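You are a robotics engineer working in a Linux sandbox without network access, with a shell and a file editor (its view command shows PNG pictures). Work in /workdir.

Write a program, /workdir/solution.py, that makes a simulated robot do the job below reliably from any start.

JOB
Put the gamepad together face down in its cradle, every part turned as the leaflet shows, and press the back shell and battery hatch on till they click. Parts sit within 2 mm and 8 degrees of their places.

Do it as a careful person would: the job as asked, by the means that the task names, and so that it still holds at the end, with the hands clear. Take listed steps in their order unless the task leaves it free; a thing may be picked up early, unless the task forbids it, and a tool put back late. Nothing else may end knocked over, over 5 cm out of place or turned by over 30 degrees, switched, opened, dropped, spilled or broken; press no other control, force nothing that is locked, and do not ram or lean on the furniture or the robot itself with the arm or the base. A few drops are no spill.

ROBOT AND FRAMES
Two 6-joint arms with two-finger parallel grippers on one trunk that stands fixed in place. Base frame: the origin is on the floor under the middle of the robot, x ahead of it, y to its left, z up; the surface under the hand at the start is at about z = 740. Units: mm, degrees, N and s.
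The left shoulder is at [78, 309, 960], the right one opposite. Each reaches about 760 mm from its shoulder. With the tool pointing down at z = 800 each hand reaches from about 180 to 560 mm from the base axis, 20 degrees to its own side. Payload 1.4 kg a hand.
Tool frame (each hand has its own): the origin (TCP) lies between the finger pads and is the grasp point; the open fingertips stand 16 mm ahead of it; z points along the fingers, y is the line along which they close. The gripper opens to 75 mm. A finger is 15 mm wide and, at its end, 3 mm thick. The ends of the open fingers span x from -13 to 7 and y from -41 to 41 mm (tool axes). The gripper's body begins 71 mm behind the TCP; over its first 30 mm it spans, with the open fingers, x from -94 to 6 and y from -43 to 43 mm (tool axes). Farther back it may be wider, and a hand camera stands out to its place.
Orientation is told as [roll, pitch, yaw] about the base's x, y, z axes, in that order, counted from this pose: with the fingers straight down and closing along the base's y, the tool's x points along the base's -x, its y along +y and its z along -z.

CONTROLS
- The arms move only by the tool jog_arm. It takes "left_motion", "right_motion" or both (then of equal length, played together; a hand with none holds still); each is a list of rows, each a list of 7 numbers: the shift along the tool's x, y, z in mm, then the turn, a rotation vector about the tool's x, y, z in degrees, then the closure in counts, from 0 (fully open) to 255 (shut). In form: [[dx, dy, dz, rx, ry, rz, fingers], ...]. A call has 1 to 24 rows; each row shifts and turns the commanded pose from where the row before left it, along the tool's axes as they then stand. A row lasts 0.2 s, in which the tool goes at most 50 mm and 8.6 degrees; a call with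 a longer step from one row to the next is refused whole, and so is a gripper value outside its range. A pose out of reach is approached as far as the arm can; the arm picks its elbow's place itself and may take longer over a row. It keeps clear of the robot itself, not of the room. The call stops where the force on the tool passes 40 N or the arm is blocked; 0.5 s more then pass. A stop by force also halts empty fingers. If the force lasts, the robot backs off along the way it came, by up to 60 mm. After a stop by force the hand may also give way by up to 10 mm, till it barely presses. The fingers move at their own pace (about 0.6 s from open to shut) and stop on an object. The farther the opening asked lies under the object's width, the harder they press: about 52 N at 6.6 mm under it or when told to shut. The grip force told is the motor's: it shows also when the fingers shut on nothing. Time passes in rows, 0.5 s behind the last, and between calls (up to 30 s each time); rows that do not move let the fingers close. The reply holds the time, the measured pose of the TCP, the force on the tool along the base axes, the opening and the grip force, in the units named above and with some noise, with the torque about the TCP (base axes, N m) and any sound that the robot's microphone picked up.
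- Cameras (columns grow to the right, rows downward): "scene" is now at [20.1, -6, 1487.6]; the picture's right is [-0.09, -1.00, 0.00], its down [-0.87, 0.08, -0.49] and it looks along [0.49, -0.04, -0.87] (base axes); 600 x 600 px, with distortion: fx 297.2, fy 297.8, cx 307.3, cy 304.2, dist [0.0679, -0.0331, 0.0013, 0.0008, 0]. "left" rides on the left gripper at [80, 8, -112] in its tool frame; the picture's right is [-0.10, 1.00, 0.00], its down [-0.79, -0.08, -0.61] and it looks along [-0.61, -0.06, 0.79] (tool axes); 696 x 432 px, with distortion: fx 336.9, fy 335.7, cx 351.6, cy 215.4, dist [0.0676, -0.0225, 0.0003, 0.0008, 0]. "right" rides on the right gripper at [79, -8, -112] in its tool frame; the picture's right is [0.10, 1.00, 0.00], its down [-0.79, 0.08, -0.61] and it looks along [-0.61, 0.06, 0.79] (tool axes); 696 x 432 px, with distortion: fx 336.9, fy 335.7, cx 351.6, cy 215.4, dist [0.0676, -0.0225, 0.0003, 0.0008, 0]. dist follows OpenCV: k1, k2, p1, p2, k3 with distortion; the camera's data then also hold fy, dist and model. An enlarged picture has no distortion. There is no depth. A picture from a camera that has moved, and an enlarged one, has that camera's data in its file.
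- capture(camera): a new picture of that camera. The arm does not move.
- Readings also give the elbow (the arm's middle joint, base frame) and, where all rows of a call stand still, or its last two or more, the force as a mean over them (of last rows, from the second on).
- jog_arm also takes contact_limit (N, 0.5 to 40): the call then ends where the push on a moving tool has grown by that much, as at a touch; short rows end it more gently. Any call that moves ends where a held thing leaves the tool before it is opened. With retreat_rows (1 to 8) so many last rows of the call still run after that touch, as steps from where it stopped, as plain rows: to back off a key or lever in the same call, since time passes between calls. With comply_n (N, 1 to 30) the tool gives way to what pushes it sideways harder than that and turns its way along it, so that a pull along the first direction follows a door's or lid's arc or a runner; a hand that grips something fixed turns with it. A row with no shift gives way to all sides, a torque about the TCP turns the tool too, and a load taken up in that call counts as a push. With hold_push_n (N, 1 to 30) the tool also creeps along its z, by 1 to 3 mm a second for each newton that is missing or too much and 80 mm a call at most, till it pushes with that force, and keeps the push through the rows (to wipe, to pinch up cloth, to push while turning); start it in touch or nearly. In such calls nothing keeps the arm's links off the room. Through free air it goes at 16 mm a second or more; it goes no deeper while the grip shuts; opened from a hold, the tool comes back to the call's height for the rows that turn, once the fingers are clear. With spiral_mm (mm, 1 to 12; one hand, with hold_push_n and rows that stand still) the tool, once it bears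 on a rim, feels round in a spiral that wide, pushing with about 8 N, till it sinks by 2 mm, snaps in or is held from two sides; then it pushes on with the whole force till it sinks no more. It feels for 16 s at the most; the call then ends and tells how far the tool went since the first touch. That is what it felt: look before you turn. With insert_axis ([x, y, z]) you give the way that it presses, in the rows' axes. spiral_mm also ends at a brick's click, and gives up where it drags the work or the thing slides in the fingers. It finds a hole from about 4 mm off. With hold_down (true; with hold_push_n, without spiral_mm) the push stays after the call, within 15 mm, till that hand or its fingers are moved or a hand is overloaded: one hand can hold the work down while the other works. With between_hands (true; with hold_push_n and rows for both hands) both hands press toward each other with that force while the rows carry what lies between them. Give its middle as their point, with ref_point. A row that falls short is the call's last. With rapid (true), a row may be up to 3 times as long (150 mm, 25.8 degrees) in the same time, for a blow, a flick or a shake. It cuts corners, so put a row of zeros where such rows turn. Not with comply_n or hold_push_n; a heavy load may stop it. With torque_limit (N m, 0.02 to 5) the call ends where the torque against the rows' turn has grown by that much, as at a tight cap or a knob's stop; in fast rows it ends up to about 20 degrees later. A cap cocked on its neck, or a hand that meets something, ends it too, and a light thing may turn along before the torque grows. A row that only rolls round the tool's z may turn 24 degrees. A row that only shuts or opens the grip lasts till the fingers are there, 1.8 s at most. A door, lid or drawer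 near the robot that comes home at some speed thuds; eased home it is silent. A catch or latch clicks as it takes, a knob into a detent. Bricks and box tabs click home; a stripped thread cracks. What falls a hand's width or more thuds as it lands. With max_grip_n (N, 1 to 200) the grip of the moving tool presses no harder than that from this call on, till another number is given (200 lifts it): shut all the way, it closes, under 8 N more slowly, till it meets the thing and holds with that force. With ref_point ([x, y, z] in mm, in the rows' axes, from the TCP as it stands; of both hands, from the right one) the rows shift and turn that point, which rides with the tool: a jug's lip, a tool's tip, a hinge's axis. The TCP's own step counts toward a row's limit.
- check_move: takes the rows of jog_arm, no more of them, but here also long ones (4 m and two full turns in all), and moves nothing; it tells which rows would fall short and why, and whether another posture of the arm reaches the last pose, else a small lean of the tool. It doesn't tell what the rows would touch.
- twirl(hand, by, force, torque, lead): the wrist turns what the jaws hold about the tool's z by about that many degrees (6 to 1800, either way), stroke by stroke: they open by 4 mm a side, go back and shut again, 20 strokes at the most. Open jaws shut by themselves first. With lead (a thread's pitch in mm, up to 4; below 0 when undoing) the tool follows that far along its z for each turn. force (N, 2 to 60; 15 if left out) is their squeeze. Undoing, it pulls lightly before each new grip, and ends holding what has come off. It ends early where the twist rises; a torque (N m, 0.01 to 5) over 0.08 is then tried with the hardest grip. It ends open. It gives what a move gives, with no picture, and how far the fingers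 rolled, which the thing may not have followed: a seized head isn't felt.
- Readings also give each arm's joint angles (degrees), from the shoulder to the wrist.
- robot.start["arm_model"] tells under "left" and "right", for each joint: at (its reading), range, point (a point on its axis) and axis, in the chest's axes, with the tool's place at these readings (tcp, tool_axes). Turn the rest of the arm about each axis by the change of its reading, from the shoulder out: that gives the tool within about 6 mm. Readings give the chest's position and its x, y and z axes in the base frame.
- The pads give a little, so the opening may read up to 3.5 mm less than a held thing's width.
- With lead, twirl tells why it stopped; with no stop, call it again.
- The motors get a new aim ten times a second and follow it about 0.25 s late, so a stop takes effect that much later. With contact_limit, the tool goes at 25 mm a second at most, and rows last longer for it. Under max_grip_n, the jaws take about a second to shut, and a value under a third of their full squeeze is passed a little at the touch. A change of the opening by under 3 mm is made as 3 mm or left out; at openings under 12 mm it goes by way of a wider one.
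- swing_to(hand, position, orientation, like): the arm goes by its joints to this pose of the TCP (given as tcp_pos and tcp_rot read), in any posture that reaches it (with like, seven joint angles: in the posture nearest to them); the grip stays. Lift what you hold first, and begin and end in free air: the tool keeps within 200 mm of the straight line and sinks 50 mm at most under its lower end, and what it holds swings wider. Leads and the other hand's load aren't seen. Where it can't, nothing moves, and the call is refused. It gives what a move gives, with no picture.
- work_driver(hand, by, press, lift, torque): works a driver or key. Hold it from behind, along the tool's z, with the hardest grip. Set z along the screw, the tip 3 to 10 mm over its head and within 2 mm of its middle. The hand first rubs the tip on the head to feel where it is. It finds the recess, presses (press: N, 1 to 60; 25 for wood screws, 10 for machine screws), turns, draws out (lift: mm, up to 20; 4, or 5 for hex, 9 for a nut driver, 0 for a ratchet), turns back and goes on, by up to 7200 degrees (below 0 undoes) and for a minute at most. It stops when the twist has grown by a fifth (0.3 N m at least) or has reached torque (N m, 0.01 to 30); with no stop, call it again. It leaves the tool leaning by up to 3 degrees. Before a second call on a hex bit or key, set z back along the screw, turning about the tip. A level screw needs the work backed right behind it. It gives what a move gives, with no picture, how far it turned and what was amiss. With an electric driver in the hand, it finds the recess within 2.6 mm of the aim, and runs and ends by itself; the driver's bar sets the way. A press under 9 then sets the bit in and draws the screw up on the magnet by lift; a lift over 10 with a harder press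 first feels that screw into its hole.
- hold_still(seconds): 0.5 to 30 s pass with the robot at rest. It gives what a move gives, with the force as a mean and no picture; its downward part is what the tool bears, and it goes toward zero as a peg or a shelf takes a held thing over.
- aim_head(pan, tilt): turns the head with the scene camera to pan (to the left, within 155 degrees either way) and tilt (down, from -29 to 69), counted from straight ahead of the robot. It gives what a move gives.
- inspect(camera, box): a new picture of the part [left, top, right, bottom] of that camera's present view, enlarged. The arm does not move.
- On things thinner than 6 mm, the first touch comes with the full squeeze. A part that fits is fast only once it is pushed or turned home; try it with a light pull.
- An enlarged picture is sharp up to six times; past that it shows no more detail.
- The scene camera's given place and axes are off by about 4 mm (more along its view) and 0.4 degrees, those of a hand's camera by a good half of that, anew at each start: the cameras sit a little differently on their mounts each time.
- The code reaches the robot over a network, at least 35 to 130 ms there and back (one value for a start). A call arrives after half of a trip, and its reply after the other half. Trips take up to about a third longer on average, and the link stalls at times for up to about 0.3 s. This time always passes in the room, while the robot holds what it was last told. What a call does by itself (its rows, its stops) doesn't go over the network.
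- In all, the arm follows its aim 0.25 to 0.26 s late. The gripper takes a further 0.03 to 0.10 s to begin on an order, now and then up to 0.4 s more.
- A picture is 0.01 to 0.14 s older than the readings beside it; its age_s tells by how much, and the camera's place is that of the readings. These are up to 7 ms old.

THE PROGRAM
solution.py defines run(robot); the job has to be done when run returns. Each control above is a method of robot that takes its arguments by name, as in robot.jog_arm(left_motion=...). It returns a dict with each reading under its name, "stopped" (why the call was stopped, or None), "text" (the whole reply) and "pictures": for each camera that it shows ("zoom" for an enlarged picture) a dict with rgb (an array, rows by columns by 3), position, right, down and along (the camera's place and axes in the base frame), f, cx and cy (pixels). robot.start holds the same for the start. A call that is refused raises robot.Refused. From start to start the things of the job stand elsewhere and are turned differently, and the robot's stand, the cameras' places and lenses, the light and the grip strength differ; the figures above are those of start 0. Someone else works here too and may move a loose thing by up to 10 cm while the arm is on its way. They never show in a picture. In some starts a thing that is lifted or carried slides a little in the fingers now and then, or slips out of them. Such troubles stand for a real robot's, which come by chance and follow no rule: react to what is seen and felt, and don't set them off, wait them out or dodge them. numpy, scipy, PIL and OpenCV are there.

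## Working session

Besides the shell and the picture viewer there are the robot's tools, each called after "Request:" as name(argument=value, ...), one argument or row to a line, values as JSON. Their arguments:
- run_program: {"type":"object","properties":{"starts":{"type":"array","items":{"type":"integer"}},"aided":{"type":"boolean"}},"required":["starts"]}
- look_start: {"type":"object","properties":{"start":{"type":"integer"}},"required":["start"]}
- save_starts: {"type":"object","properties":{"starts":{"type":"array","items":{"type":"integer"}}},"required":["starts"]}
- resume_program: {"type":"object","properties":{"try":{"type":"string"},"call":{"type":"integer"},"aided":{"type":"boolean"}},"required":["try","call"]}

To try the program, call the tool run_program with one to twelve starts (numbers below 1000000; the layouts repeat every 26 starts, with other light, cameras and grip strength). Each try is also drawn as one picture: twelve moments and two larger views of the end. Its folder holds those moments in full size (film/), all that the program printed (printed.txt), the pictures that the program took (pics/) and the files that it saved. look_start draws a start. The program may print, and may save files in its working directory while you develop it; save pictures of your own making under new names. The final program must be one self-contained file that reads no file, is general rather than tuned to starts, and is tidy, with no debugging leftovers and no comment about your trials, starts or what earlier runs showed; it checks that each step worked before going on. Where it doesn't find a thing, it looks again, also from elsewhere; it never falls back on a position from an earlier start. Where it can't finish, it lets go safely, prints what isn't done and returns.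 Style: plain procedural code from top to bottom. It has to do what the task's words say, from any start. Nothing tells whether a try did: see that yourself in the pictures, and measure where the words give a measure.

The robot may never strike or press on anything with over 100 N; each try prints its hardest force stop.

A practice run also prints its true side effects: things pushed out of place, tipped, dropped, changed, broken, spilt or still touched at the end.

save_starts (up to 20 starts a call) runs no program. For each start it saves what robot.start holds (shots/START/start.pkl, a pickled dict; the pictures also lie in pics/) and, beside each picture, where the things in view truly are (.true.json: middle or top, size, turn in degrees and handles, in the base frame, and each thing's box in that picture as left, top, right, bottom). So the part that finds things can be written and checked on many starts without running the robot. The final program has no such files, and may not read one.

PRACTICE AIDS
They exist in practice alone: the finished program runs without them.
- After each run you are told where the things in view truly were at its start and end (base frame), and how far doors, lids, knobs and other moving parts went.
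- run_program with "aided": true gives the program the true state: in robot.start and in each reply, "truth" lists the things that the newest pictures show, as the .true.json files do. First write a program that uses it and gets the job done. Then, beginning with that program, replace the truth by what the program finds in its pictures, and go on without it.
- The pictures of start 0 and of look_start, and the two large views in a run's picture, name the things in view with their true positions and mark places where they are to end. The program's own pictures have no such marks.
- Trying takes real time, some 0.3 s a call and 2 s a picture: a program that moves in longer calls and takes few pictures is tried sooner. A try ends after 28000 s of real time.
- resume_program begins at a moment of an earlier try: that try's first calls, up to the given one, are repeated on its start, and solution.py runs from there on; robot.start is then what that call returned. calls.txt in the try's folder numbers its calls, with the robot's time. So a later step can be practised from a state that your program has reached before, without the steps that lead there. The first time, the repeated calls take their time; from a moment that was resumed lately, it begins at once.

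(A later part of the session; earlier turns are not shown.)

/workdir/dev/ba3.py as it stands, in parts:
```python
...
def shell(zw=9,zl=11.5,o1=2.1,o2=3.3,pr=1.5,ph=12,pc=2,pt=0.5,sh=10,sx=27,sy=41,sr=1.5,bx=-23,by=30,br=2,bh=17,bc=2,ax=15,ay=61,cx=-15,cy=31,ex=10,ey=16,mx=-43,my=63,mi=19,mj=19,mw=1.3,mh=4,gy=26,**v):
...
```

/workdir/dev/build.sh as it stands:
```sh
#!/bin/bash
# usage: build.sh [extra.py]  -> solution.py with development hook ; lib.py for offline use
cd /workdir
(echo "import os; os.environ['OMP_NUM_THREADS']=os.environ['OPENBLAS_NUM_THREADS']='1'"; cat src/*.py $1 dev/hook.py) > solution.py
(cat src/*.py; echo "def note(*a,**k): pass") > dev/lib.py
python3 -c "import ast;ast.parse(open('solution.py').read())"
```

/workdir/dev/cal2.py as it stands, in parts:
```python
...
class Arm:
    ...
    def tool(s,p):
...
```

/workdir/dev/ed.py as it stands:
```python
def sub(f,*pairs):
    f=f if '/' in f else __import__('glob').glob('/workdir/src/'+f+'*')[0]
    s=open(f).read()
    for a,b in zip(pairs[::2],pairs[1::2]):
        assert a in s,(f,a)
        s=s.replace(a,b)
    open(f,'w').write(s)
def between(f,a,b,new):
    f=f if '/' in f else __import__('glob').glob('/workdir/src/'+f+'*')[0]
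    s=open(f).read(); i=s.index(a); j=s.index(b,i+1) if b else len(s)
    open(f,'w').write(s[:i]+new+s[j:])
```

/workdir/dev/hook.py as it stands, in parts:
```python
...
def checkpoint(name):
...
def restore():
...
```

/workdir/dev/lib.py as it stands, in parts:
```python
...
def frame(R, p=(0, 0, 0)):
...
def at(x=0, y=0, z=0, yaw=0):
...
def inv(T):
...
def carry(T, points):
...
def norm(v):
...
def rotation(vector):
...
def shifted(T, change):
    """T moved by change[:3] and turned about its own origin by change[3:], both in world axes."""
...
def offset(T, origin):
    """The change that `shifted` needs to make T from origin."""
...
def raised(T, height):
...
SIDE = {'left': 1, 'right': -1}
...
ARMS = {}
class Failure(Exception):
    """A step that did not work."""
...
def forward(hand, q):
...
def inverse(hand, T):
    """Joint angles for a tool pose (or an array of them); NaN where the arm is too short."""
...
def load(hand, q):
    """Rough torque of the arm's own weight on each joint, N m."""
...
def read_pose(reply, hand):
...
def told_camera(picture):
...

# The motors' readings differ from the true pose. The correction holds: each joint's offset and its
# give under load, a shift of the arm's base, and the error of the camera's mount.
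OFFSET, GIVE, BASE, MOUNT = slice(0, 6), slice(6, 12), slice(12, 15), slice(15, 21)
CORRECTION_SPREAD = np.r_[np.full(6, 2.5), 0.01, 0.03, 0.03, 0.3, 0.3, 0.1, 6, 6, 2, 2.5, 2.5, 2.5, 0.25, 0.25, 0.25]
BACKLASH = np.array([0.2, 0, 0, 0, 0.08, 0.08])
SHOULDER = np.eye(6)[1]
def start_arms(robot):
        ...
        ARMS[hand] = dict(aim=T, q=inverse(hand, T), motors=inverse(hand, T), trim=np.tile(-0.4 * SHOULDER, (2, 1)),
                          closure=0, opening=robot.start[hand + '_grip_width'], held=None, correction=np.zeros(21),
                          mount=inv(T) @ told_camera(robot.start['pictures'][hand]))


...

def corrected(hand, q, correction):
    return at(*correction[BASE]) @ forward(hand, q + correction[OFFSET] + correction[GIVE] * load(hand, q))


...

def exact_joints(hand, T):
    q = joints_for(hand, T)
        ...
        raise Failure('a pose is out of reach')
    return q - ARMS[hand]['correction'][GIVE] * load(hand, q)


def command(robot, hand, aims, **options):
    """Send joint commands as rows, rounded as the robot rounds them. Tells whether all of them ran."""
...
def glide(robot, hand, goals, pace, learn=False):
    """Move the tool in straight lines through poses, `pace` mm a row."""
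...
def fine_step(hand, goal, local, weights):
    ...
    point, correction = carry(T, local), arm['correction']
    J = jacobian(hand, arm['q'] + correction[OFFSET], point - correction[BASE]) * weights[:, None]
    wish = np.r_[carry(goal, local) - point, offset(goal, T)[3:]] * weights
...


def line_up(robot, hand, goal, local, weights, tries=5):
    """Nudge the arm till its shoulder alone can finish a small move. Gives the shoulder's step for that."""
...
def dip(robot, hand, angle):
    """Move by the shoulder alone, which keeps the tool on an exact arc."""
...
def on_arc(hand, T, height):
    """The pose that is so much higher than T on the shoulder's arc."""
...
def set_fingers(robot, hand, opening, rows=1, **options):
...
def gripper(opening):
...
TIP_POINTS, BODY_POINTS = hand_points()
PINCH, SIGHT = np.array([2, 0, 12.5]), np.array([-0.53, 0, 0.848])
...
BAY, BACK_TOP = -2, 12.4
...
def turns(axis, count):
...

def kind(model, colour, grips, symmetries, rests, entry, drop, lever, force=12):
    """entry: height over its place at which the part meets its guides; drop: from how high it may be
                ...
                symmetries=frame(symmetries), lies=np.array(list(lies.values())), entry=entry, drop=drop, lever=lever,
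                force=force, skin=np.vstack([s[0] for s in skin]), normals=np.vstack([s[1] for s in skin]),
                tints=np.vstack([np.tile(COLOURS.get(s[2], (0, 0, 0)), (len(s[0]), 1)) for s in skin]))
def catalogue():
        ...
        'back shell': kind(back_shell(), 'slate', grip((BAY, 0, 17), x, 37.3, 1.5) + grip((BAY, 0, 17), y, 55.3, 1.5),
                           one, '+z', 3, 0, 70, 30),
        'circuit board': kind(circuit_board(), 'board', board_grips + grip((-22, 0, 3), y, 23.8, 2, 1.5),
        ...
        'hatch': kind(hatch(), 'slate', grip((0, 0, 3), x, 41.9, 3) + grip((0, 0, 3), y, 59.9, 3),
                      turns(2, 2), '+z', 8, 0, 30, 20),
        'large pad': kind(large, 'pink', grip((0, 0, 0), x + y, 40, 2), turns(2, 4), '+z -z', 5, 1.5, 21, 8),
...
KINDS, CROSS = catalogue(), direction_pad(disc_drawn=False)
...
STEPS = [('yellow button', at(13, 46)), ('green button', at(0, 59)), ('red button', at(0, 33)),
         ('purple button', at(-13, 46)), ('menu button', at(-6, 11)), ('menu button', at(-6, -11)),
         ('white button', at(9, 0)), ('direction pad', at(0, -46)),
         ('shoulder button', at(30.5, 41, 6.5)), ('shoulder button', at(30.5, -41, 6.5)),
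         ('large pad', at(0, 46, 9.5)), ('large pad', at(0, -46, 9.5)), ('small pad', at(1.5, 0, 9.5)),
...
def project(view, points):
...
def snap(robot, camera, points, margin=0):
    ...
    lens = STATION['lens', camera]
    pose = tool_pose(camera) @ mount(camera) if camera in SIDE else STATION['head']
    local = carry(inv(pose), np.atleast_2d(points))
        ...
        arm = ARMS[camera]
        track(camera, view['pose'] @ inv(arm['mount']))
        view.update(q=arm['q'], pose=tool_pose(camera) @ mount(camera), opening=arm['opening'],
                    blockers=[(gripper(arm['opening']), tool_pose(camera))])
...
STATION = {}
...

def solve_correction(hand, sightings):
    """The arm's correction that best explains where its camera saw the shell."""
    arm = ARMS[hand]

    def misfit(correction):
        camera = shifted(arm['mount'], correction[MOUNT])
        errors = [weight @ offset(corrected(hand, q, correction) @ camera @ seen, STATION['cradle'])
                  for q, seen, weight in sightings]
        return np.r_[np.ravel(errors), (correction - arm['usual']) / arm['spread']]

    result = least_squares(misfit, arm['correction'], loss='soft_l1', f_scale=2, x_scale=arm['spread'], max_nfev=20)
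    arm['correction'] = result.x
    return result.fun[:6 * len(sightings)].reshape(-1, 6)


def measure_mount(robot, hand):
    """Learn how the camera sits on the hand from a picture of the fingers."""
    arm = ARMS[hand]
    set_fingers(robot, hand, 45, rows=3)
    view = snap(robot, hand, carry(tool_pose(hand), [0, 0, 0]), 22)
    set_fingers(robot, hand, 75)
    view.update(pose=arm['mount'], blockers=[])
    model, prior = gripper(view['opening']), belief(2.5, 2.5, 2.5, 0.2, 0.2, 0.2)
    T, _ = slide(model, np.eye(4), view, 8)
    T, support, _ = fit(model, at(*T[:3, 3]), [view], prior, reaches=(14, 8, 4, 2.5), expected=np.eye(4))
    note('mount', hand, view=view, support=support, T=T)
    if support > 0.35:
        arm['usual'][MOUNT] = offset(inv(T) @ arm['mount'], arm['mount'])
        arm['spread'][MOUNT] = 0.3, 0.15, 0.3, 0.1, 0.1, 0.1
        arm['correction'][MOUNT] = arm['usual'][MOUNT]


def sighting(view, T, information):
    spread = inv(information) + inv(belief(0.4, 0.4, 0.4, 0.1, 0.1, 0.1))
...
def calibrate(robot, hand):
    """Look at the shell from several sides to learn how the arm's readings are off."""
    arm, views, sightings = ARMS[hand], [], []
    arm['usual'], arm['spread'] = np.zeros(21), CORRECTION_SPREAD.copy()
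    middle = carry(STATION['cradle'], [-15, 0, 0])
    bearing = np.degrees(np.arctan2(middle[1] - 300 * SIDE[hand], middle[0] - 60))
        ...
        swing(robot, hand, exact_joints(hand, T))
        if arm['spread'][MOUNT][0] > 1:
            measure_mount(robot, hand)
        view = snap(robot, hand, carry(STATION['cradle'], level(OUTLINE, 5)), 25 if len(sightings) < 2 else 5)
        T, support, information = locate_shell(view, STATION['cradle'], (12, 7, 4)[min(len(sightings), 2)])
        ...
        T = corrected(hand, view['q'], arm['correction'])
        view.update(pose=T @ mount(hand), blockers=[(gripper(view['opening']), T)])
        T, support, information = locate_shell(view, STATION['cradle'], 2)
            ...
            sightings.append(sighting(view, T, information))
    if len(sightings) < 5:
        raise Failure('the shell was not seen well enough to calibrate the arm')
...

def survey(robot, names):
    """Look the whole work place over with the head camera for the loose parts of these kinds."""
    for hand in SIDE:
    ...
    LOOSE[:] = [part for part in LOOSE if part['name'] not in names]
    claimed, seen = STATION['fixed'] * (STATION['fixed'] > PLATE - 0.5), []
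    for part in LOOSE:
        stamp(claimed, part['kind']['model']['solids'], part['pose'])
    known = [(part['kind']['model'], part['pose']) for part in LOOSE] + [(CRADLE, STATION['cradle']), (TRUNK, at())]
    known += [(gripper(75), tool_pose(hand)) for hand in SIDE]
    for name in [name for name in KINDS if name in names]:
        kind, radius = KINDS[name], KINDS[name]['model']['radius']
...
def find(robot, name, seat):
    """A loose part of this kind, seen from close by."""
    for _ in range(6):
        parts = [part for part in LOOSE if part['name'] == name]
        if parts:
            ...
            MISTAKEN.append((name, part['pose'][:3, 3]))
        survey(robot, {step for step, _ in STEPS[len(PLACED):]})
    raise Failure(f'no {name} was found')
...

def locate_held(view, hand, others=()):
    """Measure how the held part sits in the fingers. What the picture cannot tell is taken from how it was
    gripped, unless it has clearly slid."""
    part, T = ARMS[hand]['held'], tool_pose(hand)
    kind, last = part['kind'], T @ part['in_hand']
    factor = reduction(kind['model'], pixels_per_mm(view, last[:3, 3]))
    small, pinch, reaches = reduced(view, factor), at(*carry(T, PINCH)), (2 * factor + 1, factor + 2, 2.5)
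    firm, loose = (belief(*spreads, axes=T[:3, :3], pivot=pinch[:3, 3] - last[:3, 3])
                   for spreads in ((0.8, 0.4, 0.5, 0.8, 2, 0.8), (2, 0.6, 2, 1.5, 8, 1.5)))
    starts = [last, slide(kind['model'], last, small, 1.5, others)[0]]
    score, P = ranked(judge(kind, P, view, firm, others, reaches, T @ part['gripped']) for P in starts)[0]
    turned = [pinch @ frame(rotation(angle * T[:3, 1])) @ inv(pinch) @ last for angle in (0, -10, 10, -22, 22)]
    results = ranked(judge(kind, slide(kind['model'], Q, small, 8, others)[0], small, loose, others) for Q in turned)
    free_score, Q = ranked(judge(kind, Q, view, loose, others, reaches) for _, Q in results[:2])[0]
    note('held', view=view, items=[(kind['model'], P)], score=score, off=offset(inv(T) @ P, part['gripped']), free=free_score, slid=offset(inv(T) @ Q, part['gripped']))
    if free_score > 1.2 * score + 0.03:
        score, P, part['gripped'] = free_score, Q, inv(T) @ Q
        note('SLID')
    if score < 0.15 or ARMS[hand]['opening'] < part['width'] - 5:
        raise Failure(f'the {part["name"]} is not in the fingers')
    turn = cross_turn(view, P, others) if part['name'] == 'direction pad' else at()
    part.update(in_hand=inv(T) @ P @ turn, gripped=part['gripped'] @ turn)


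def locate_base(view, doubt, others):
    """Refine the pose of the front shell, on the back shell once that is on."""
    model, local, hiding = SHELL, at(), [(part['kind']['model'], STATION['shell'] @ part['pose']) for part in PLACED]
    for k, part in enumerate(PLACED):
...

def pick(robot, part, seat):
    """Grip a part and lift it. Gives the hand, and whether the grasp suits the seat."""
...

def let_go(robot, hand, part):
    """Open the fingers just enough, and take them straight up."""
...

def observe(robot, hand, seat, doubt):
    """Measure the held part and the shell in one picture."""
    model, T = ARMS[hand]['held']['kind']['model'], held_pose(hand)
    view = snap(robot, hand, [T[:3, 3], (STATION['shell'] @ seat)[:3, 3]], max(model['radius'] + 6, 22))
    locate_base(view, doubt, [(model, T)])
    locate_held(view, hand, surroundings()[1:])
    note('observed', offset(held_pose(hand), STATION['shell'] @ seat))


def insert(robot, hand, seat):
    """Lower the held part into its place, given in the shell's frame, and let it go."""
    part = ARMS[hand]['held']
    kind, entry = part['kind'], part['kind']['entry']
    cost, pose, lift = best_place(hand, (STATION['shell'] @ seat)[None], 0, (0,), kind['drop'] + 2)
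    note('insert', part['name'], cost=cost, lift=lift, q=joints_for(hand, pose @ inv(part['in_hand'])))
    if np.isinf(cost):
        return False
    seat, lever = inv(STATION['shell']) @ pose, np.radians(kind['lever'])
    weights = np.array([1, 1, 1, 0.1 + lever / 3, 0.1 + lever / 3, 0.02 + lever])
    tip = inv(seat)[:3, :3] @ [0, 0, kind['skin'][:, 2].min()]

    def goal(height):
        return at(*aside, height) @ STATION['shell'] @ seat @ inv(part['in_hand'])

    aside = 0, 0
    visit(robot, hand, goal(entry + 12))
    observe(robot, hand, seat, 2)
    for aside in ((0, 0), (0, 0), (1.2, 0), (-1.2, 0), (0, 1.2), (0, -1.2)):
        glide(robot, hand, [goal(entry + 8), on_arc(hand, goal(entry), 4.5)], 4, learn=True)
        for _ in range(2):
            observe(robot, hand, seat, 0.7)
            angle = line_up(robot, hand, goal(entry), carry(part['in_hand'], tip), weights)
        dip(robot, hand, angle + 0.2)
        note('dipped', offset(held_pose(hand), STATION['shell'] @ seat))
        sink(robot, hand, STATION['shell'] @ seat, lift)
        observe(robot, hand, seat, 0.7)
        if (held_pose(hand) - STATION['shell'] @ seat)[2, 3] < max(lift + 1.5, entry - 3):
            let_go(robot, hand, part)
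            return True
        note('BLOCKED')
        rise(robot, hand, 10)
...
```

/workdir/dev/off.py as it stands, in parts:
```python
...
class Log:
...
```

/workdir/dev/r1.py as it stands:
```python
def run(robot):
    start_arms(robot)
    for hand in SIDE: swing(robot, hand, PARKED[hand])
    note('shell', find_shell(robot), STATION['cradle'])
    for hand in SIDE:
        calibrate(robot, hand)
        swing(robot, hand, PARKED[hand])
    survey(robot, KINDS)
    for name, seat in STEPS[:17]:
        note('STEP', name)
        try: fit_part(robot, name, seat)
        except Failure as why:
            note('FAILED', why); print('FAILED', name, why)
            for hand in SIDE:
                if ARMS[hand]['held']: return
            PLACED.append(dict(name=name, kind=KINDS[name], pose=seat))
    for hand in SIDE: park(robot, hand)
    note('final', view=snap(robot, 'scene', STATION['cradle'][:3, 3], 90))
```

```bash
cd /workdir/dev; python3 - <<'E'
from ed import *
between('b_arm',"# The motors' readings differ","BACKLASH =",'''# The motors' readings differ from the true pose. The correction holds each joint's offset and its give
# under load, and a shift and turn of the arm's base and of the tool.
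OFFSET, GIVE, BASE, TIP = (slice(k, k + 6) for k in (0, 6, 12, 18))
USUAL_CORRECTION = np.r_[np.zeros(6), 0, 0.038, 0.058, 0.455, 0.95, 0.77, 0, 0, -1.7, 0, -1.07, 0, -1.2, 0, -0.5, 0, -0.1, 0]
CORRECTION_SPREAD = np.r_[0.8, 0.6, 0.5, 2.8, 2.8, 2.8, 0.001, 0.007, 0.02, 0.08, 0.1, 0.1,
                          11, 6, 1.5, 0.25, 0.35, 0.01, 0.5, 0.9, 0.4, 0.15, 0.15, 0.01]
''')
sub('b_arm',"""held=None, correction=np.zeros(21),
                          mount=inv(T) @ told_camera(robot.start['pictures'][hand]))""","""held=None, correction=USUAL_CORRECTION,
                          told_mount=inv(T) @ told_camera(robot.start['pictures'][hand]))
        ARMS[hand]['mount'] = ARMS[hand]['told_mount']""")
between('b_arm',"def corrected(","def exact_joints",'''def ends(hand, correction):
    """The correction's transforms at the arm's base and at the tool."""
    foot = at(60, 300 * SIDE[hand], 960)
    return shifted(foot, correction[BASE]) @ inv(foot), shifted(at(), correction[TIP])


def corrected(hand, q, correction):
    base, tip = ends(hand, correction)
    return base @ forward(hand, q + correction[OFFSET] + correction[GIVE] * load(hand, q)) @ tip


def tool_pose(hand):
    return corrected(hand, ARMS[hand]['q'], ARMS[hand]['correction'])


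def joints_for(hand, T):
    """Joint angles that bring the tool truly to T (or to an array of poses), but for the load."""
    correction = ARMS[hand]['correction']
    base, tip = ends(hand, correction)
    return inverse(hand, inv(base) @ T @ inv(tip)) - correction[OFFSET]


''')
sub('b_arm',"""    return q - ARMS[hand]['correction'][GIVE] * load(hand, q)""","""    give = ARMS[hand]['correction'][GIVE]
    return q - give * load(hand, q - give * load(hand, q))""",
"point - correction[BASE]) *","carry(inv(ends(hand, correction)[0]), point)) *")
sub('f_vision',"tool_pose(camera) @ mount(camera) if","tool_pose(camera) @ ARMS[camera]['mount'] if","inv(arm['mount'])","inv(arm['told_mount'])","tool_pose(camera) @ mount(camera),","tool_pose(camera) @ arm['mount'],")
between('g_station',"def solve_correction","def sighting",'''def solve_correction(hand, sightings):
    """The arm's correction that best explains where its camera saw the shell."""
    arm = ARMS[hand]

    def misfit(correction):
        errors = [weight @ offset(corrected(hand, q, correction) @ arm['mount'] @ seen, STATION['cradle'])
                  for q, seen, weight in sightings]
        return np.r_[np.ravel(errors), (correction - USUAL_CORRECTION) / CORRECTION_SPREAD]

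    result = least_squares(misfit, arm['correction'], loss='soft_l1', f_scale=2, x_scale=CORRECTION_SPREAD, max_nfev=20)
    arm['correction'] = result.x
    return result.fun[:6 * len(sightings)].reshape(-1, 6)


def measure_mount(robot, hand):
    """Learn how the camera sits on the hand from a picture of the fingers. Tells whether that worked."""
    arm = ARMS[hand]
    set_fingers(robot, hand, 45, rows=3)
    view = snap(robot, hand, carry(tool_pose(hand), [0, 0, 0]), 22)
    set_fingers(robot, hand, 75)
    view.update(pose=arm['mount'], blockers=[])
    model, prior = gripper(view['opening']), belief(2.5, 2.5, 2.5, 0.2, 0.2, 0.2)
    T, _ = slide(model, at(), view, 8)
    T, support, _ = fit(model, at(*T[:3, 3]), [view], prior, reaches=(14, 8, 4, 2.5), expected=at())
    note('mount', hand, view=view, support=support, T=T)
    if support > 0.4:
        arm['mount'] = inv(T) @ arm['mount']
    return support > 0.4


''')
sub('g_station',"""    arm, views, sightings = ARMS[hand], [], []
    arm['usual'], arm['spread'] = np.zeros(21), CORRECTION_SPREAD.copy()
""","""    arm, views, sightings, mounted = ARMS[hand], [], [], False
""","""        if arm['spread'][MOUNT][0] > 1:
            measure_mount(robot, hand)
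""","""        mounted = mounted or measure_mount(robot, hand)
""","T @ mount(hand)","T @ arm['mount']","if len(sightings) < 5:","if len(sightings) < 5 or not mounted:")
E
grep -n "mount(" ../src/*; cd ..; grep -E "SLID" -B1 runs/024_start[34]/notes.txt | cut -c1-220 | head -20;  grep -hE "SEAT " runs/024_start*/notes.txt | cut -c1-200
```

```text
../src/g_station.py:84:def measure_mount(robot, hand):
../src/g_station.py:122:        mounted = mounted or measure_mount(robot, hand)
runs/024_start3/notes.txt-c126 held #49 score=0.44 off=[0.41 0.14 0.13 0.01 0.27 -0.01] free=0.60 slid=[-0.85 0.45 1.56 -0.29 -4.6 -0.03]
runs/024_start3/notes.txt:c126 SLID
--
runs/024_start3/notes.txt-c241 held #77 score=0.33 off=[1.77 0.5 0.45 -0.18 0.41 0.07] free=0.47 slid=[-3.59 0.07 -1.54 0.06 -21.46 -0.05]
runs/024_start3/notes.txt:c241 SLID
--
runs/024_start4/notes.txt-c81 held #37 score=0.13 off=[0.13 -0.08 0.06 0.05 -0.45 -0.01] free=0.28 slid=[1.6 -0.38 -2.81 0.27 -1.47 -0.09]
runs/024_start4/notes.txt:c81 SLID
--
runs/024_start4/notes.txt-c117 held #46 score=0.21 off=[0.89 -0.24 0.14 0.14 0.79 -0.04] free=0.32 slid=[2.07 -0.41 -2.32 0.24 0.46 0.08]
runs/024_start4/notes.txt:c117 SLID
--
runs/024_start4/notes.txt-c167 held #58 score=0.20 off=[0.36 -0.09 0.08 -0.04 -0.15 0.03] free=0.31 slid=[1.7 -0.34 -2.8 -0.08 -1.57 0.05]
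runs/024_start4/notes.txt:c167 SLID
--
runs/024_start4/notes.txt-c218 held #71 score=0.35 off=[-0.24 -0.19 0.03 0.11 -1.02 -0.06] free=0.64 slid=[-11.04 -0.45 -5.1 0.51 -36.52 0.13]
runs/024_start4/notes.txt:c218 SLID
c88 SEAT yellow button #40 score=0.66 off=[0.06 0.21 -0 0 0 -0.13] free=0.65 free_off=[-0.1 0.44 0.3 1.57 0.72 7.4]
c126 SEAT red button #51 score=0.40 off=[-0.22 -0.12 -0 -0.02 -0 -0.02] free=0.64 free_off=[0.12 0.46 0.21 0.84 0.59 -5.25]
c185 SEAT purple button #66 score=0.54 off=[-0.32 0.34 -0 0.01 -0 0.15] free=0.62 free_off=[-0.58 1.09 0.76 -1.77 -1.98 -8.65]
c217 SEAT menu button #75 score=0.69 off=[0.06 0.36 0 -0.01 -0.13 0.43] free=0.77 free_off=[0.19 0.43 0.29 -0.23 -2.27 0.33]
c254 SEAT menu button #84 score=0.65 off=[-0.19 0.06 0 0 0.02 0.69] free=0.69 free_off=[-0.38 -0.34 -0.76 -1.01 2.29 0.05]
c284 SEAT white button #93 score=0.57 off=[-0.46 -0.01 0 -0 0.01 -0.09] free=0.60 free_off=[-0.65 -0.01 0.34 -0.18 0.43 -2.99]
c321 SEAT direction pad #102 score=0.72 off=[-0.3 0.33 -0.01 -0.09 -0.08 -0.35] free=0.73 free_off=[-0.26 0.26 -0.09 -0.19 -0.28 -2.06]
c361 SEAT shoulder button #111 score=0.69 off=[0.24 0.39 0.01 -0.06 -0.03 0.18] free=0.71 free_off=[0.25 0.63 0.8 -0.16 0.11 0.16]
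c393 SEAT shoulder button #120 score=0.65 off=[-0.49 0.43 0.01 -0.13 0.11 -0.14] free=0.67 free_off=[-0.46 0.81 0.84 -0.49 0.4 -0.18]
c421 SEAT large pad #129 score=0.68 off=[-0.23 0.02 0.07 -0.12 -0.29 -0.38] free=0.70 free_off=[-0.48 0.06 0.68 -0.12 0.16 -0.39]
c448 SEAT large pad #138 score=0.69 off=[0.37 -0.42 0.07 -0.12 -0.36 -0.03] free=0.71 free_off=[0.17 -0.38 0.56 -0.11 -0.04 -0.05]
c481 SEAT small pad #147 score=0.80 off=[0.1 -0.09 0.05 -0.45 0.08 0.51] free=0.81 free_off=[0.1 0.03 0.44 -0.34 0.22 0.5]
c514 SEAT motor #156 score=0.57 off=[0.06 -0.26 0.01 -0.07 -0.19 0.58] free=0.55 free_off=[-2.03 -0.26 2.83 0.36 0.56 0.48]
c617 SEAT motor #180 score=0.49 off=[0.34 0.44 0.02 0.13 0.06 -0.03] free=0.54 free_off=[0.3 -0.78 2.77 -0.39 0.97 -0.12]
c652 SEAT circuit board #189 score=0.54 off=[-0.11 0.43 0 -0.07 0.15 -0.21] free=0.54 free_off=[-0.1 0.47 0.03 -0.09 0.32 -0.22]
c96 SEAT yellow button #41 score=0.72 off=[-0.35 0.27 0 0.03 0.02 0.17] free=0.64 free_off=[0.98 1.7 3.87 4.38 1.89 16.95]
c130 SEAT green button #50 score=0.77 off=[-0.45 0.19 0 0.01 -0.03 0.02] free=0.60 free_off=[0.88 1.66 4.22 6.44 -0.63 0.58]
c164 SEAT red button #59 score=0.77 off=[-0.36 -0.01 0 -0 -0 -0.14] free=0.77 free_off=[-0.44 -0.03 0.06 0.02 0.79 -3.62]
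c205 SEAT purple button #69 score=0.35 off=[-0.08 0.02 0 -0 -0 -0.07] free=0.53 free_off=[-0.49 -0.51 4.19 -2.24 -3.27 0.6]
c100 SEAT yellow button #42 score=0.69 off=[0.43 0.33 -0 0.03 0.01 -0.16] free=0.69 free_off=[0.42 0.41 0.04 0.69 -0.35 -0.08]
c138 SEAT green button #51 score=0.41 off=[-0.27 -0.38 -0.01 -0.03 0 -0.06] free=0.38 free_off=[-1.07 -4.23 4.21 -1.94 3.44 -2.31]
c189 SEAT purple button #63 score=0.49 off=[-0.37 0.07 -0 -0.01 -0.01 -0.08] free=0.49 free_off=[-0.4 0.03 0.02 -0.38 0.45 -4.44]
c95 SEAT yellow button #41 score=0.50 off=[0.02 0.32 0 0 -0 0.03] free=0.63 free_off=[-0.54 0.87 0.39 5.17 2.04 -4.81]
c126 SEAT green button #50 score=0.68 off=[-0.43 0.36 -0 0.02 -0.01 0.05] free=0.58 free_off=[-2.39 1.42 3.91 3.73 -3.23 4.47]
c159 SEAT red button #59 score=0.57 off=[0.13 0.06 0 -0.01 0.02 0.08] free=0.58 free_off=[-1.49 -1.24 4.09 -0.45 2.33 -5.12]
c196 SEAT purple button #68 score=0.52 off=[-0.33 -0.35 0 -0.04 0.04 -0.07] free=0.46 free_off=[-1.42 -1.36 4.15 0.48 5.39 5.2]
c229 SEAT menu button #77 score=0.70 off=[-0.19 0.42 0 0 -0.13 0.17] free=0.72 free_off=[-0.26 0.24 -0.27 -1.09 1.92 -0.25]
c310 SEAT menu button #122 score=0.65 off=[0.09 0.11 0.01 -0.03 -0.12 1.06] free=0.79 free_off=[0.22 0.38 0.7 -3.22 -1.78 1.13]
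c361 SEAT white button #135 score=0.51 off=[0.24 0.03 0.01 -0.01 0 0.01] free=0.53 free_off=[0.05 -0.03 0.34 -0.36 -0.44 3.03]
c431 SEAT direction pad #153 score=0.66 off=[-0.25 -0.32 0.01 -0.04 -0.19 -0.1] free=0.67 free_off=[-0.27 -0.33 0.04 -0.21 -0.33 -0.76]
c467 SEAT shoulder button #162 score=0.67 off=[0.15 0.02 0.01 -0.08 0.18 0.44] free=0.69 free_off=[0.14 0.47 0.58 -0.22 0.39 0.44]
c504 SEAT shoulder button #171 score=0.64 off=[0.01 -0.36 0.02 -0.21 -0.03 0.84] free=0.67 free_off=[0.02 0.22 0.83 -0.35 -0.02 0.8]
c554 SEAT large pad #183 score=0.71 off=[-0.12 0.18 0.06 -0.08 -0.27 -0.37] free=0.73 free_off=[-0.35 0.2 0.55 -0.11 0.08 -0.4]
c598 SEAT large pad #195 score=0.75 off=[-0.57 -0.27 0.04 -0.08 -0.19 -0.04] free=0.75 free_off=[-0.75 -0.26 0.3 -0.11 -0.05 -0.05]
c628 SEAT small pad #204 score=0.77 off=[-0.1 0.54 0.03 -0.36 0.04 0.3] free=0.78 free_off=[-0.09 0.72 0.33 -0.24 0.09 0.3]
c694 SEAT motor #222 score=0.60 off=[-0.15 0.22 0.01 -0.05 -0.17 -0.49] free=0.64 free_off=[-0.55 0.25 0.68 -0.12 -0.55 -0.64]
c722 SEAT motor #231 score=0.62 off=[0.1 0.21 0.02 0.01 -0.19 -0.79] free=0.68 free_off=[-0.29 0.19 0.83 0.19 -0.42 -0.85]
c750 SEAT circuit board #240 score=0.59 off=[0.02 -0.66 0.04 0.03 -0.35 -0.07] free=0.58 free_off=[-1.17 -0.53 1.14 0.66 0.03 0.5]
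c800 SEAT back shell #252 score=0.53 off=[0.44 0.35 0.16 -0.2 -1.13 -0.6] free=0.61 free_off=[-1.07 0.31 1.79 0.68 -0.78 0.28]
```

```bash
cd /workdir/dev; python3 - <<'E'
from ed import *
between('l_handle',"def locate_held","def locate_base",'''def locate_held(view, hand, others=()):
    """Measure how the held part sits in the fingers. What the picture cannot tell is taken from how it was
    gripped, unless it has clearly slid. Tells whether the part was seen."""
    part, T = ARMS[hand]['held'], tool_pose(hand)
    if ARMS[hand]['opening'] < part['width'] - 5:
        raise Failure(f'the {part["name"]} slipped out of the fingers')
    kind, last = part['kind'], T @ part['in_hand']
    factor = reduction(kind['model'], pixels_per_mm(view, last[:3, 3]))
    small, pinch, reaches = reduced(view, factor), at(*carry(T, PINCH)), (2 * factor + 1, factor + 2, 2.5)
    firm, loose = (belief(*spreads, axes=T[:3, :3], pivot=pinch[:3, 3] - last[:3, 3])
                   for spreads in ((0.8, 0.4, 0.5, 0.8, 2, 0.8), (1.5, 0.6, 2, 1.5, 6, 1.5)))
    starts = [last, slide(kind['model'], last, small, 1.5, others)[0]]
    score, P = ranked(judge(kind, P, view, firm, others, reaches, T @ part['gripped']) for P in starts)[0]
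    turned = [pinch @ frame(rotation(angle * T[:3, 1])) @ inv(pinch) @ last for angle in (0, -10, 10, -22, 22)]
    results = ranked(judge(kind, slide(kind['model'], Q, small, 8, others)[0], small, loose, others) for Q in turned)
    free_score, Q = ranked(judge(kind, Q, view, loose, others, reaches) for _, Q in results[:2])[0]
    note('held', view=view, items=[(kind['model'], P), (kind['model'], Q)], score=score, off=offset(inv(T) @ P, part['gripped']), free=free_score, slid=offset(inv(T) @ Q, part['gripped']))
    if free_score > 1.4 * score + 0.05:
        score, P, part['gripped'] = free_score, Q, inv(T) @ Q
        note('SLID')
    if score > 0.2:
        turn = cross_turn(view, P, others) if part['name'] == 'direction pad' else at()
        part.update(in_hand=inv(T) @ P @ turn, gripped=part['gripped'] @ turn)
    return score > 0.2


''')
between('l_handle',"def pick(","def let_go",'''def widest_gap(hand, grasp, width, heights):
    """How far to open the fingers for a grasp: as wide as leaves them well clear of everything."""
    gaps = gap_for(width, np.array([12, 9, 6]))
    clear = lift_needed(widened(heights, 2), [grasp] * 3, TIP_POINTS, gaps) < 0
    return gaps[np.argmax(clear | [False, False, True])]


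def pick(robot, part, seat):
    """Grip a part and lift it. Gives the hand, and whether the grasp suits the seat."""
    kind = part['kind']
    for look in range(4):
        hand, grasp, width, direct = plan(part, seat)
        change = offset(raised(grasp, HOVER), tool_pose(hand))
        if look and norm(change[:3]) < 10 and norm(change[3:]) < 17:
            break
        visit(robot, hand, raised(grasp, HOVER), part)
        set_fingers(robot, hand, 75)
        if not examine(robot, hand, part, 7, False):
            raise Failure(f'the {part["name"]} is not where it was')
    else:
        raise Failure(f'no grasp of the {part["name"]} was settled on')
    arm, weights = ARMS[hand], np.array([0.4, 0.4, 0.4, 0.05, 0.05, 0.05])
    set_fingers(robot, hand, widest_gap(hand, grasp, width, obstacle_map(part)))
    glide(robot, hand, [raised(grasp, 20), raised(grasp, 14)], 6, learn=True)
    line_up(robot, hand, raised(grasp, 14), PINCH, weights / 2, 2)
    glide(robot, hand, [on_arc(hand, grasp, 2.5)], 4, learn=True)
    for _ in range(3):
        angle = line_up(robot, hand, grasp, PINCH, weights, 2)
        if angle < 0.08:
            break
        dip(robot, hand, angle)
    view = snap(robot, hand, part['pose'][:3, 3], kind['model']['radius'] + 5)
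    note('before closing', view=view, items=[(kind['model'], part['pose'])], off=offset(tool_pose(hand), grasp), gap=arm['opening'])
    if (tool_pose(hand) - grasp)[2, 3] > 2.5:
        raise Failure(f'the fingers met something on their way to the {part["name"]}')
    nominal, actual = inv(grasp) @ part['pose'], inv(tool_pose(hand)) @ part['pose']
    gripped = shifted(nominal, offset(actual, nominal) * [1, 0, 1, 0, 1, 0])
    set_fingers(robot, hand, 0, max_grip_n=kind['force'])
    note('closed', arm['opening'], width, force=arm['reply'][hand + '_grip_force'])
    part.update(in_hand=gripped, gripped=gripped, width=width, handled=1)
    if not width - 4.5 < arm['opening'] < width + 2.5:
        let_go(robot, hand, part)
        raise Failure(f'the fingers did not close on the {part["name"]}')
    forget(part)
    arm['held'] = part
    rise(robot, hand, HOVER)
    return hand, check_held(robot, hand) and direct


def check_held(robot, hand):
    radius = ARMS[hand]['held']['kind']['model']['radius']
    return locate_held(snap(robot, hand, held_pose(hand)[:3, 3], radius + 8), hand)


''')
sub('l_handle','def widest_gap(hand, grasp','def widest_gap(grasp','widest_gap(hand, grasp','widest_gap(grasp')
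between('l_handle',"def observe",None,'''def observe(robot, hand, seat, doubt):
    """Measure the held part and the shell in one picture. Tells whether both were seen."""
    model, T = ARMS[hand]['held']['kind']['model'], held_pose(hand)
    view = snap(robot, hand, [T[:3, 3], (STATION['shell'] @ seat)[:3, 3]], max(model['radius'] + 6, 22))
    locate_base(view, doubt, [(model, T)])
    seen = locate_held(view, hand, surroundings()[1:])
    note('observed', offset(held_pose(hand), STATION['shell'] @ seat))
    return seen


def insert(robot, hand, seat):
    """Lower the held part into its place, given in the shell's frame, and let it go. Tells whether it went in."""
    part = ARMS[hand]['held']
    kind, entry = part['kind'], part['kind']['entry']
    cost, pose, lift = best_place(hand, (STATION['shell'] @ seat)[None], 0, (0,), kind['drop'] + 2)
    note('insert', part['name'], cost=cost, lift=lift, q=joints_for(hand, pose @ inv(part['in_hand'])))
    if np.isinf(cost):
        return False
    seat, lever = inv(STATION['shell']) @ pose, np.radians(kind['lever'])
    weights = np.array([1, 1, 1, 0.1 + lever / 3, 0.1 + lever / 3, 0.02 + lever])
    tip = inv(seat)[:3, :3] @ [0, 0, kind['skin'][:, 2].min()]

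    def goal(height):
        return at(*aside, height) @ STATION['shell'] @ seat @ inv(part['in_hand'])

    aside = 0, 0
    visit(robot, hand, goal(entry + 12))
    if not observe(robot, hand, seat, 2):
        return False
    for aside in ((0, 0), (0, 0), (1.2, 0), (-1.2, 0), (0, 1.2), (0, -1.2)):
        glide(robot, hand, [goal(entry + 8), on_arc(hand, goal(entry), 4.5)], 4, learn=True)
        for _ in range(2):
            observe(robot, hand, seat, 0.7)
            angle = line_up(robot, hand, goal(entry), carry(part['in_hand'], tip), weights)
        dip(robot, hand, angle + 0.2)
        note('dipped', offset(held_pose(hand), STATION['shell'] @ seat))
        sink(robot, hand, STATION['shell'] @ seat, lift)
        observe(robot, hand, seat, 0.7)
        if (held_pose(hand) - STATION['shell'] @ seat)[2, 3] < max(lift + 1.5, entry - 3, kind['proud'] + 1):
            let_go(robot, hand, part)
            return True
        note('BLOCKED')
        rise(robot, hand, 10)
    return False


def check_seat(robot, hand, part, seat):
    """Whether a part that was let go lies in its place."""
    kind = part['kind']
    view = snap(robot, hand, (STATION['shell'] @ seat)[:3, 3], max(kind['model']['radius'] + 8, 22))
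    locate_base(view, 1, [(kind['model'], STATION['shell'] @ seat)])
    place = min(STATION['shell'] @ seat @ kind['symmetries'], key=lambda P: norm(offset(P, part['pose'])[3:]))
    others, prior = surroundings(part), belief(1, 1, 0.1, 0.5, 0.5, 3)
    score, T = recognise(kind, view, [place, raised(place, 4)], 6, 1, others)
    levelled = frame(place[:3, :3], on_level(view, project(view, T[:3, 3]), place[2, 3])[0])
    fits = [judge(kind, P, view, prior, others, reaches, place) for P in (place, levelled) for reaches in ((10, 5, 2.5), (4, 2.5))]
    home_score, P = ranked(fits)[0]
    note('SEAT', part['name'], view=view, items=[(kind['model'], P)], score=home_score, off=offset(P, place), free=score, free_off=offset(T, place))
    part['pose'] = T
    return home_score > max(0.72 * score, 0.2) and norm(offset(P, place)[:3]) < 1.3


def press(robot, point):
    """Press straight down on a point with shut fingertips. Gives the hand, and whether something clicked."""
    leaning = np.array([tool(point, yaw, pitch) for yaw in range(-180, 180, 15) for pitch in range(-30, 35, 5)])
    tools, maps = leaning @ at(-1.5, 0, -16), clearance_maps(obstacle_map())
    efforts = {hand: effort(hand, tools, 0, 3, 0, maps) for hand in SIDE}
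    hand = min(SIDE, key=lambda hand: efforts[hand][0].min())
    k = efforts[hand][0].argmin()
    T = raised(tools[k], efforts[hand][1][k])
    note('press', hand, cost=efforts[hand][0][k], lift=efforts[hand][1][k], q=joints_for(hand, T), lean=np.degrees(np.arcsin(T[2, :2])))
    visit(robot, hand, raised(T, 25))
    set_fingers(robot, hand, 0, max_grip_n=15)
    glide(robot, hand, [raised(T, 10)], 5)
    line_up(robot, hand, raised(T, 10), PINCH, np.array([0.4, 0.4, 0.4, 0.05, 0.05, 0.05]), 2)
    glide(robot, hand, [raised(T, -1)], 3)
    checkpoint('touch')
    return hand, push(robot, hand)


def push(robot, hand):
    arm = ARMS[hand]
    for force in (20, 30):
        down = -read_pose(arm['reply'], hand)[2, :3]
        command(robot, hand, [inverse(hand, arm['aim'])] * 20, hold_push_n=force, insert_axis=down.tolist())
        note('pushed', force, arm['reply']['text'], tool=tool_pose(hand))
        clicked = 'click' in arm['reply']['text']
        if clicked:
            break
    rise(robot, hand, HOVER)
    note('risen', tool=tool_pose(hand))
    set_fingers(robot, hand, 75)
    return clicked


def recover(robot):
    """After a mishap: raise the hands, and note where a part that has slipped out should lie."""
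    for hand, arm in ARMS.items():
        part = arm['held']
        if part:
            set_fingers(robot, hand, 0, rows=4)
        if part and arm['opening'] < part['width'] - 5:
            part['pose'], arm['held'] = held_pose(hand), None
            part['pose'][2, 3] += lift_needed(obstacle_map(), part['pose'], part['kind']['skin'])[0]
            LOOSE.append(part)
        if tool_pose(hand)[2, 3] < PLATE + 70:
            rise(robot, hand, HOVER)
        if not arm['held']:
            set_fingers(robot, hand, 75)


def fit_part(robot, name, seat):
    """Find a part and put it into its place; where that goes wrong, begin again."""
    for _ in range(10):
        STATION['shell'] = STATION['cradle']
        try:
            for hand in SIDE:
                if ARMS[hand]['held']:
                    put_down(robot, hand, STATION['shell'] @ seat)
            part = find(robot, name, STATION['shell'] @ seat)
            hand, direct = pick(robot, part, STATION['shell'] @ seat)
            if not (direct and insert(robot, hand, seat)):
                continue
            if part['kind']['proud']:
                checkpoint('lying' + name[:4])
                hand, clicked = press(robot, carry(STATION['shell'] @ seat, part['kind']['crown']))
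            if check_seat(robot, hand, part, seat):
                forget(part)
                PLACED.append(dict(part, pose=seat))
                return
            note('NOT SEATED')
        except Failure as trouble:
            note('TROUBLE', trouble)
            recover(robot)
    raise Failure(f'the {name} could not be fitted')
''')
sub('l_handle',"""    for _ in range(6):
        parts =""","""    for attempt in range(6):
        parts =""","survey(robot, {step for step, _ in STEPS[len(PLACED):]})","survey(robot, {step for step, _ in STEPS[len(PLACED):]} if attempt % 2 == 0 else [name], attempt % 2)")
sub('i_find','''def survey(robot, names):
    """Look the whole work place over with the head camera for the loose parts of these kinds."""''','''def survey(robot, names, in_shell=False):
    """Look the work place over with the head camera for the loose parts of these kinds."""''',
"""    known = [(part['kind']['model'], part['pose']) for part in LOOSE] + [(CRADLE, STATION['cradle']), (TRUNK, at())]
    known += [(gripper(75), tool_pose(hand)) for hand in SIDE]
""","""    known = [(part['kind']['model'], part['pose']) for part in LOOSE] + [(TRUNK, at())]
    known += [(gripper(75), tool_pose(hand)) for hand in SIDE] + [(CRADLE, STATION['cradle'])] * (not in_shell)
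    known += [(part['kind']['model'], STATION['cradle'] @ part['pose']) for part in PLACED if part['name'] == names[0]] if in_shell else []
""","claimed, seen = STATION['fixed'] * (STATION['fixed'] > PLATE - 0.5), []","claimed, seen = STATION['fixed'] * (STATION['fixed'] > PLATE + (20 if in_shell else -0.5)), []")
sub('e_parts',"lever, force=12):","lever, force=12, proud=0, crown=None):","force=force, skin","force=force, proud=proud, crown=crown, skin",
"one, '+z', 3, 0, 70, 30)","one, '+z', 3, 0, 70, 30, 2, (BAY - 8.9, 0, BACK_TOP))","turns(2, 2), '+z', 8, 0, 30, 20)","turns(2, 2), '+z', 8, 0, 30, 20, 2, (0, 0, 8.6))")
open('r1.py','w').write('''def run(robot):
    if not restore():
        start_arms(robot); start_cameras(robot)
        for hand in SIDE: swing(robot, hand, PARKED[hand])
        note('shell', find_shell(robot), STATION['cradle'])
        for hand in SIDE:
            calibrate(robot, hand)
            swing(robot, hand, PARKED[hand])
        survey(robot, KINDS)
    for name, seat in STEPS[len(PLACED):]:
        checkpoint(str(len(PLACED)))
        note('STEP', name)
        try: fit_part(robot, name, seat)
        except Failure as why:
            note('FAILED', why); print('FAILED', name, why)
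            for hand in SIDE:
                if ARMS[hand]['held']: return
            PLACED.append(dict(name=name, kind=KINDS[name], pose=seat))
    for hand in SIDE: park(robot, hand)
    note('final', view=snap(robot, 'scene', STATION['cradle'][:3, 3], 90))
''')
E
cd ..; dev/build.sh dev/r1.py; python3 -c "import solution" ; rm -f notes.txt
```

```text
(no output)
```

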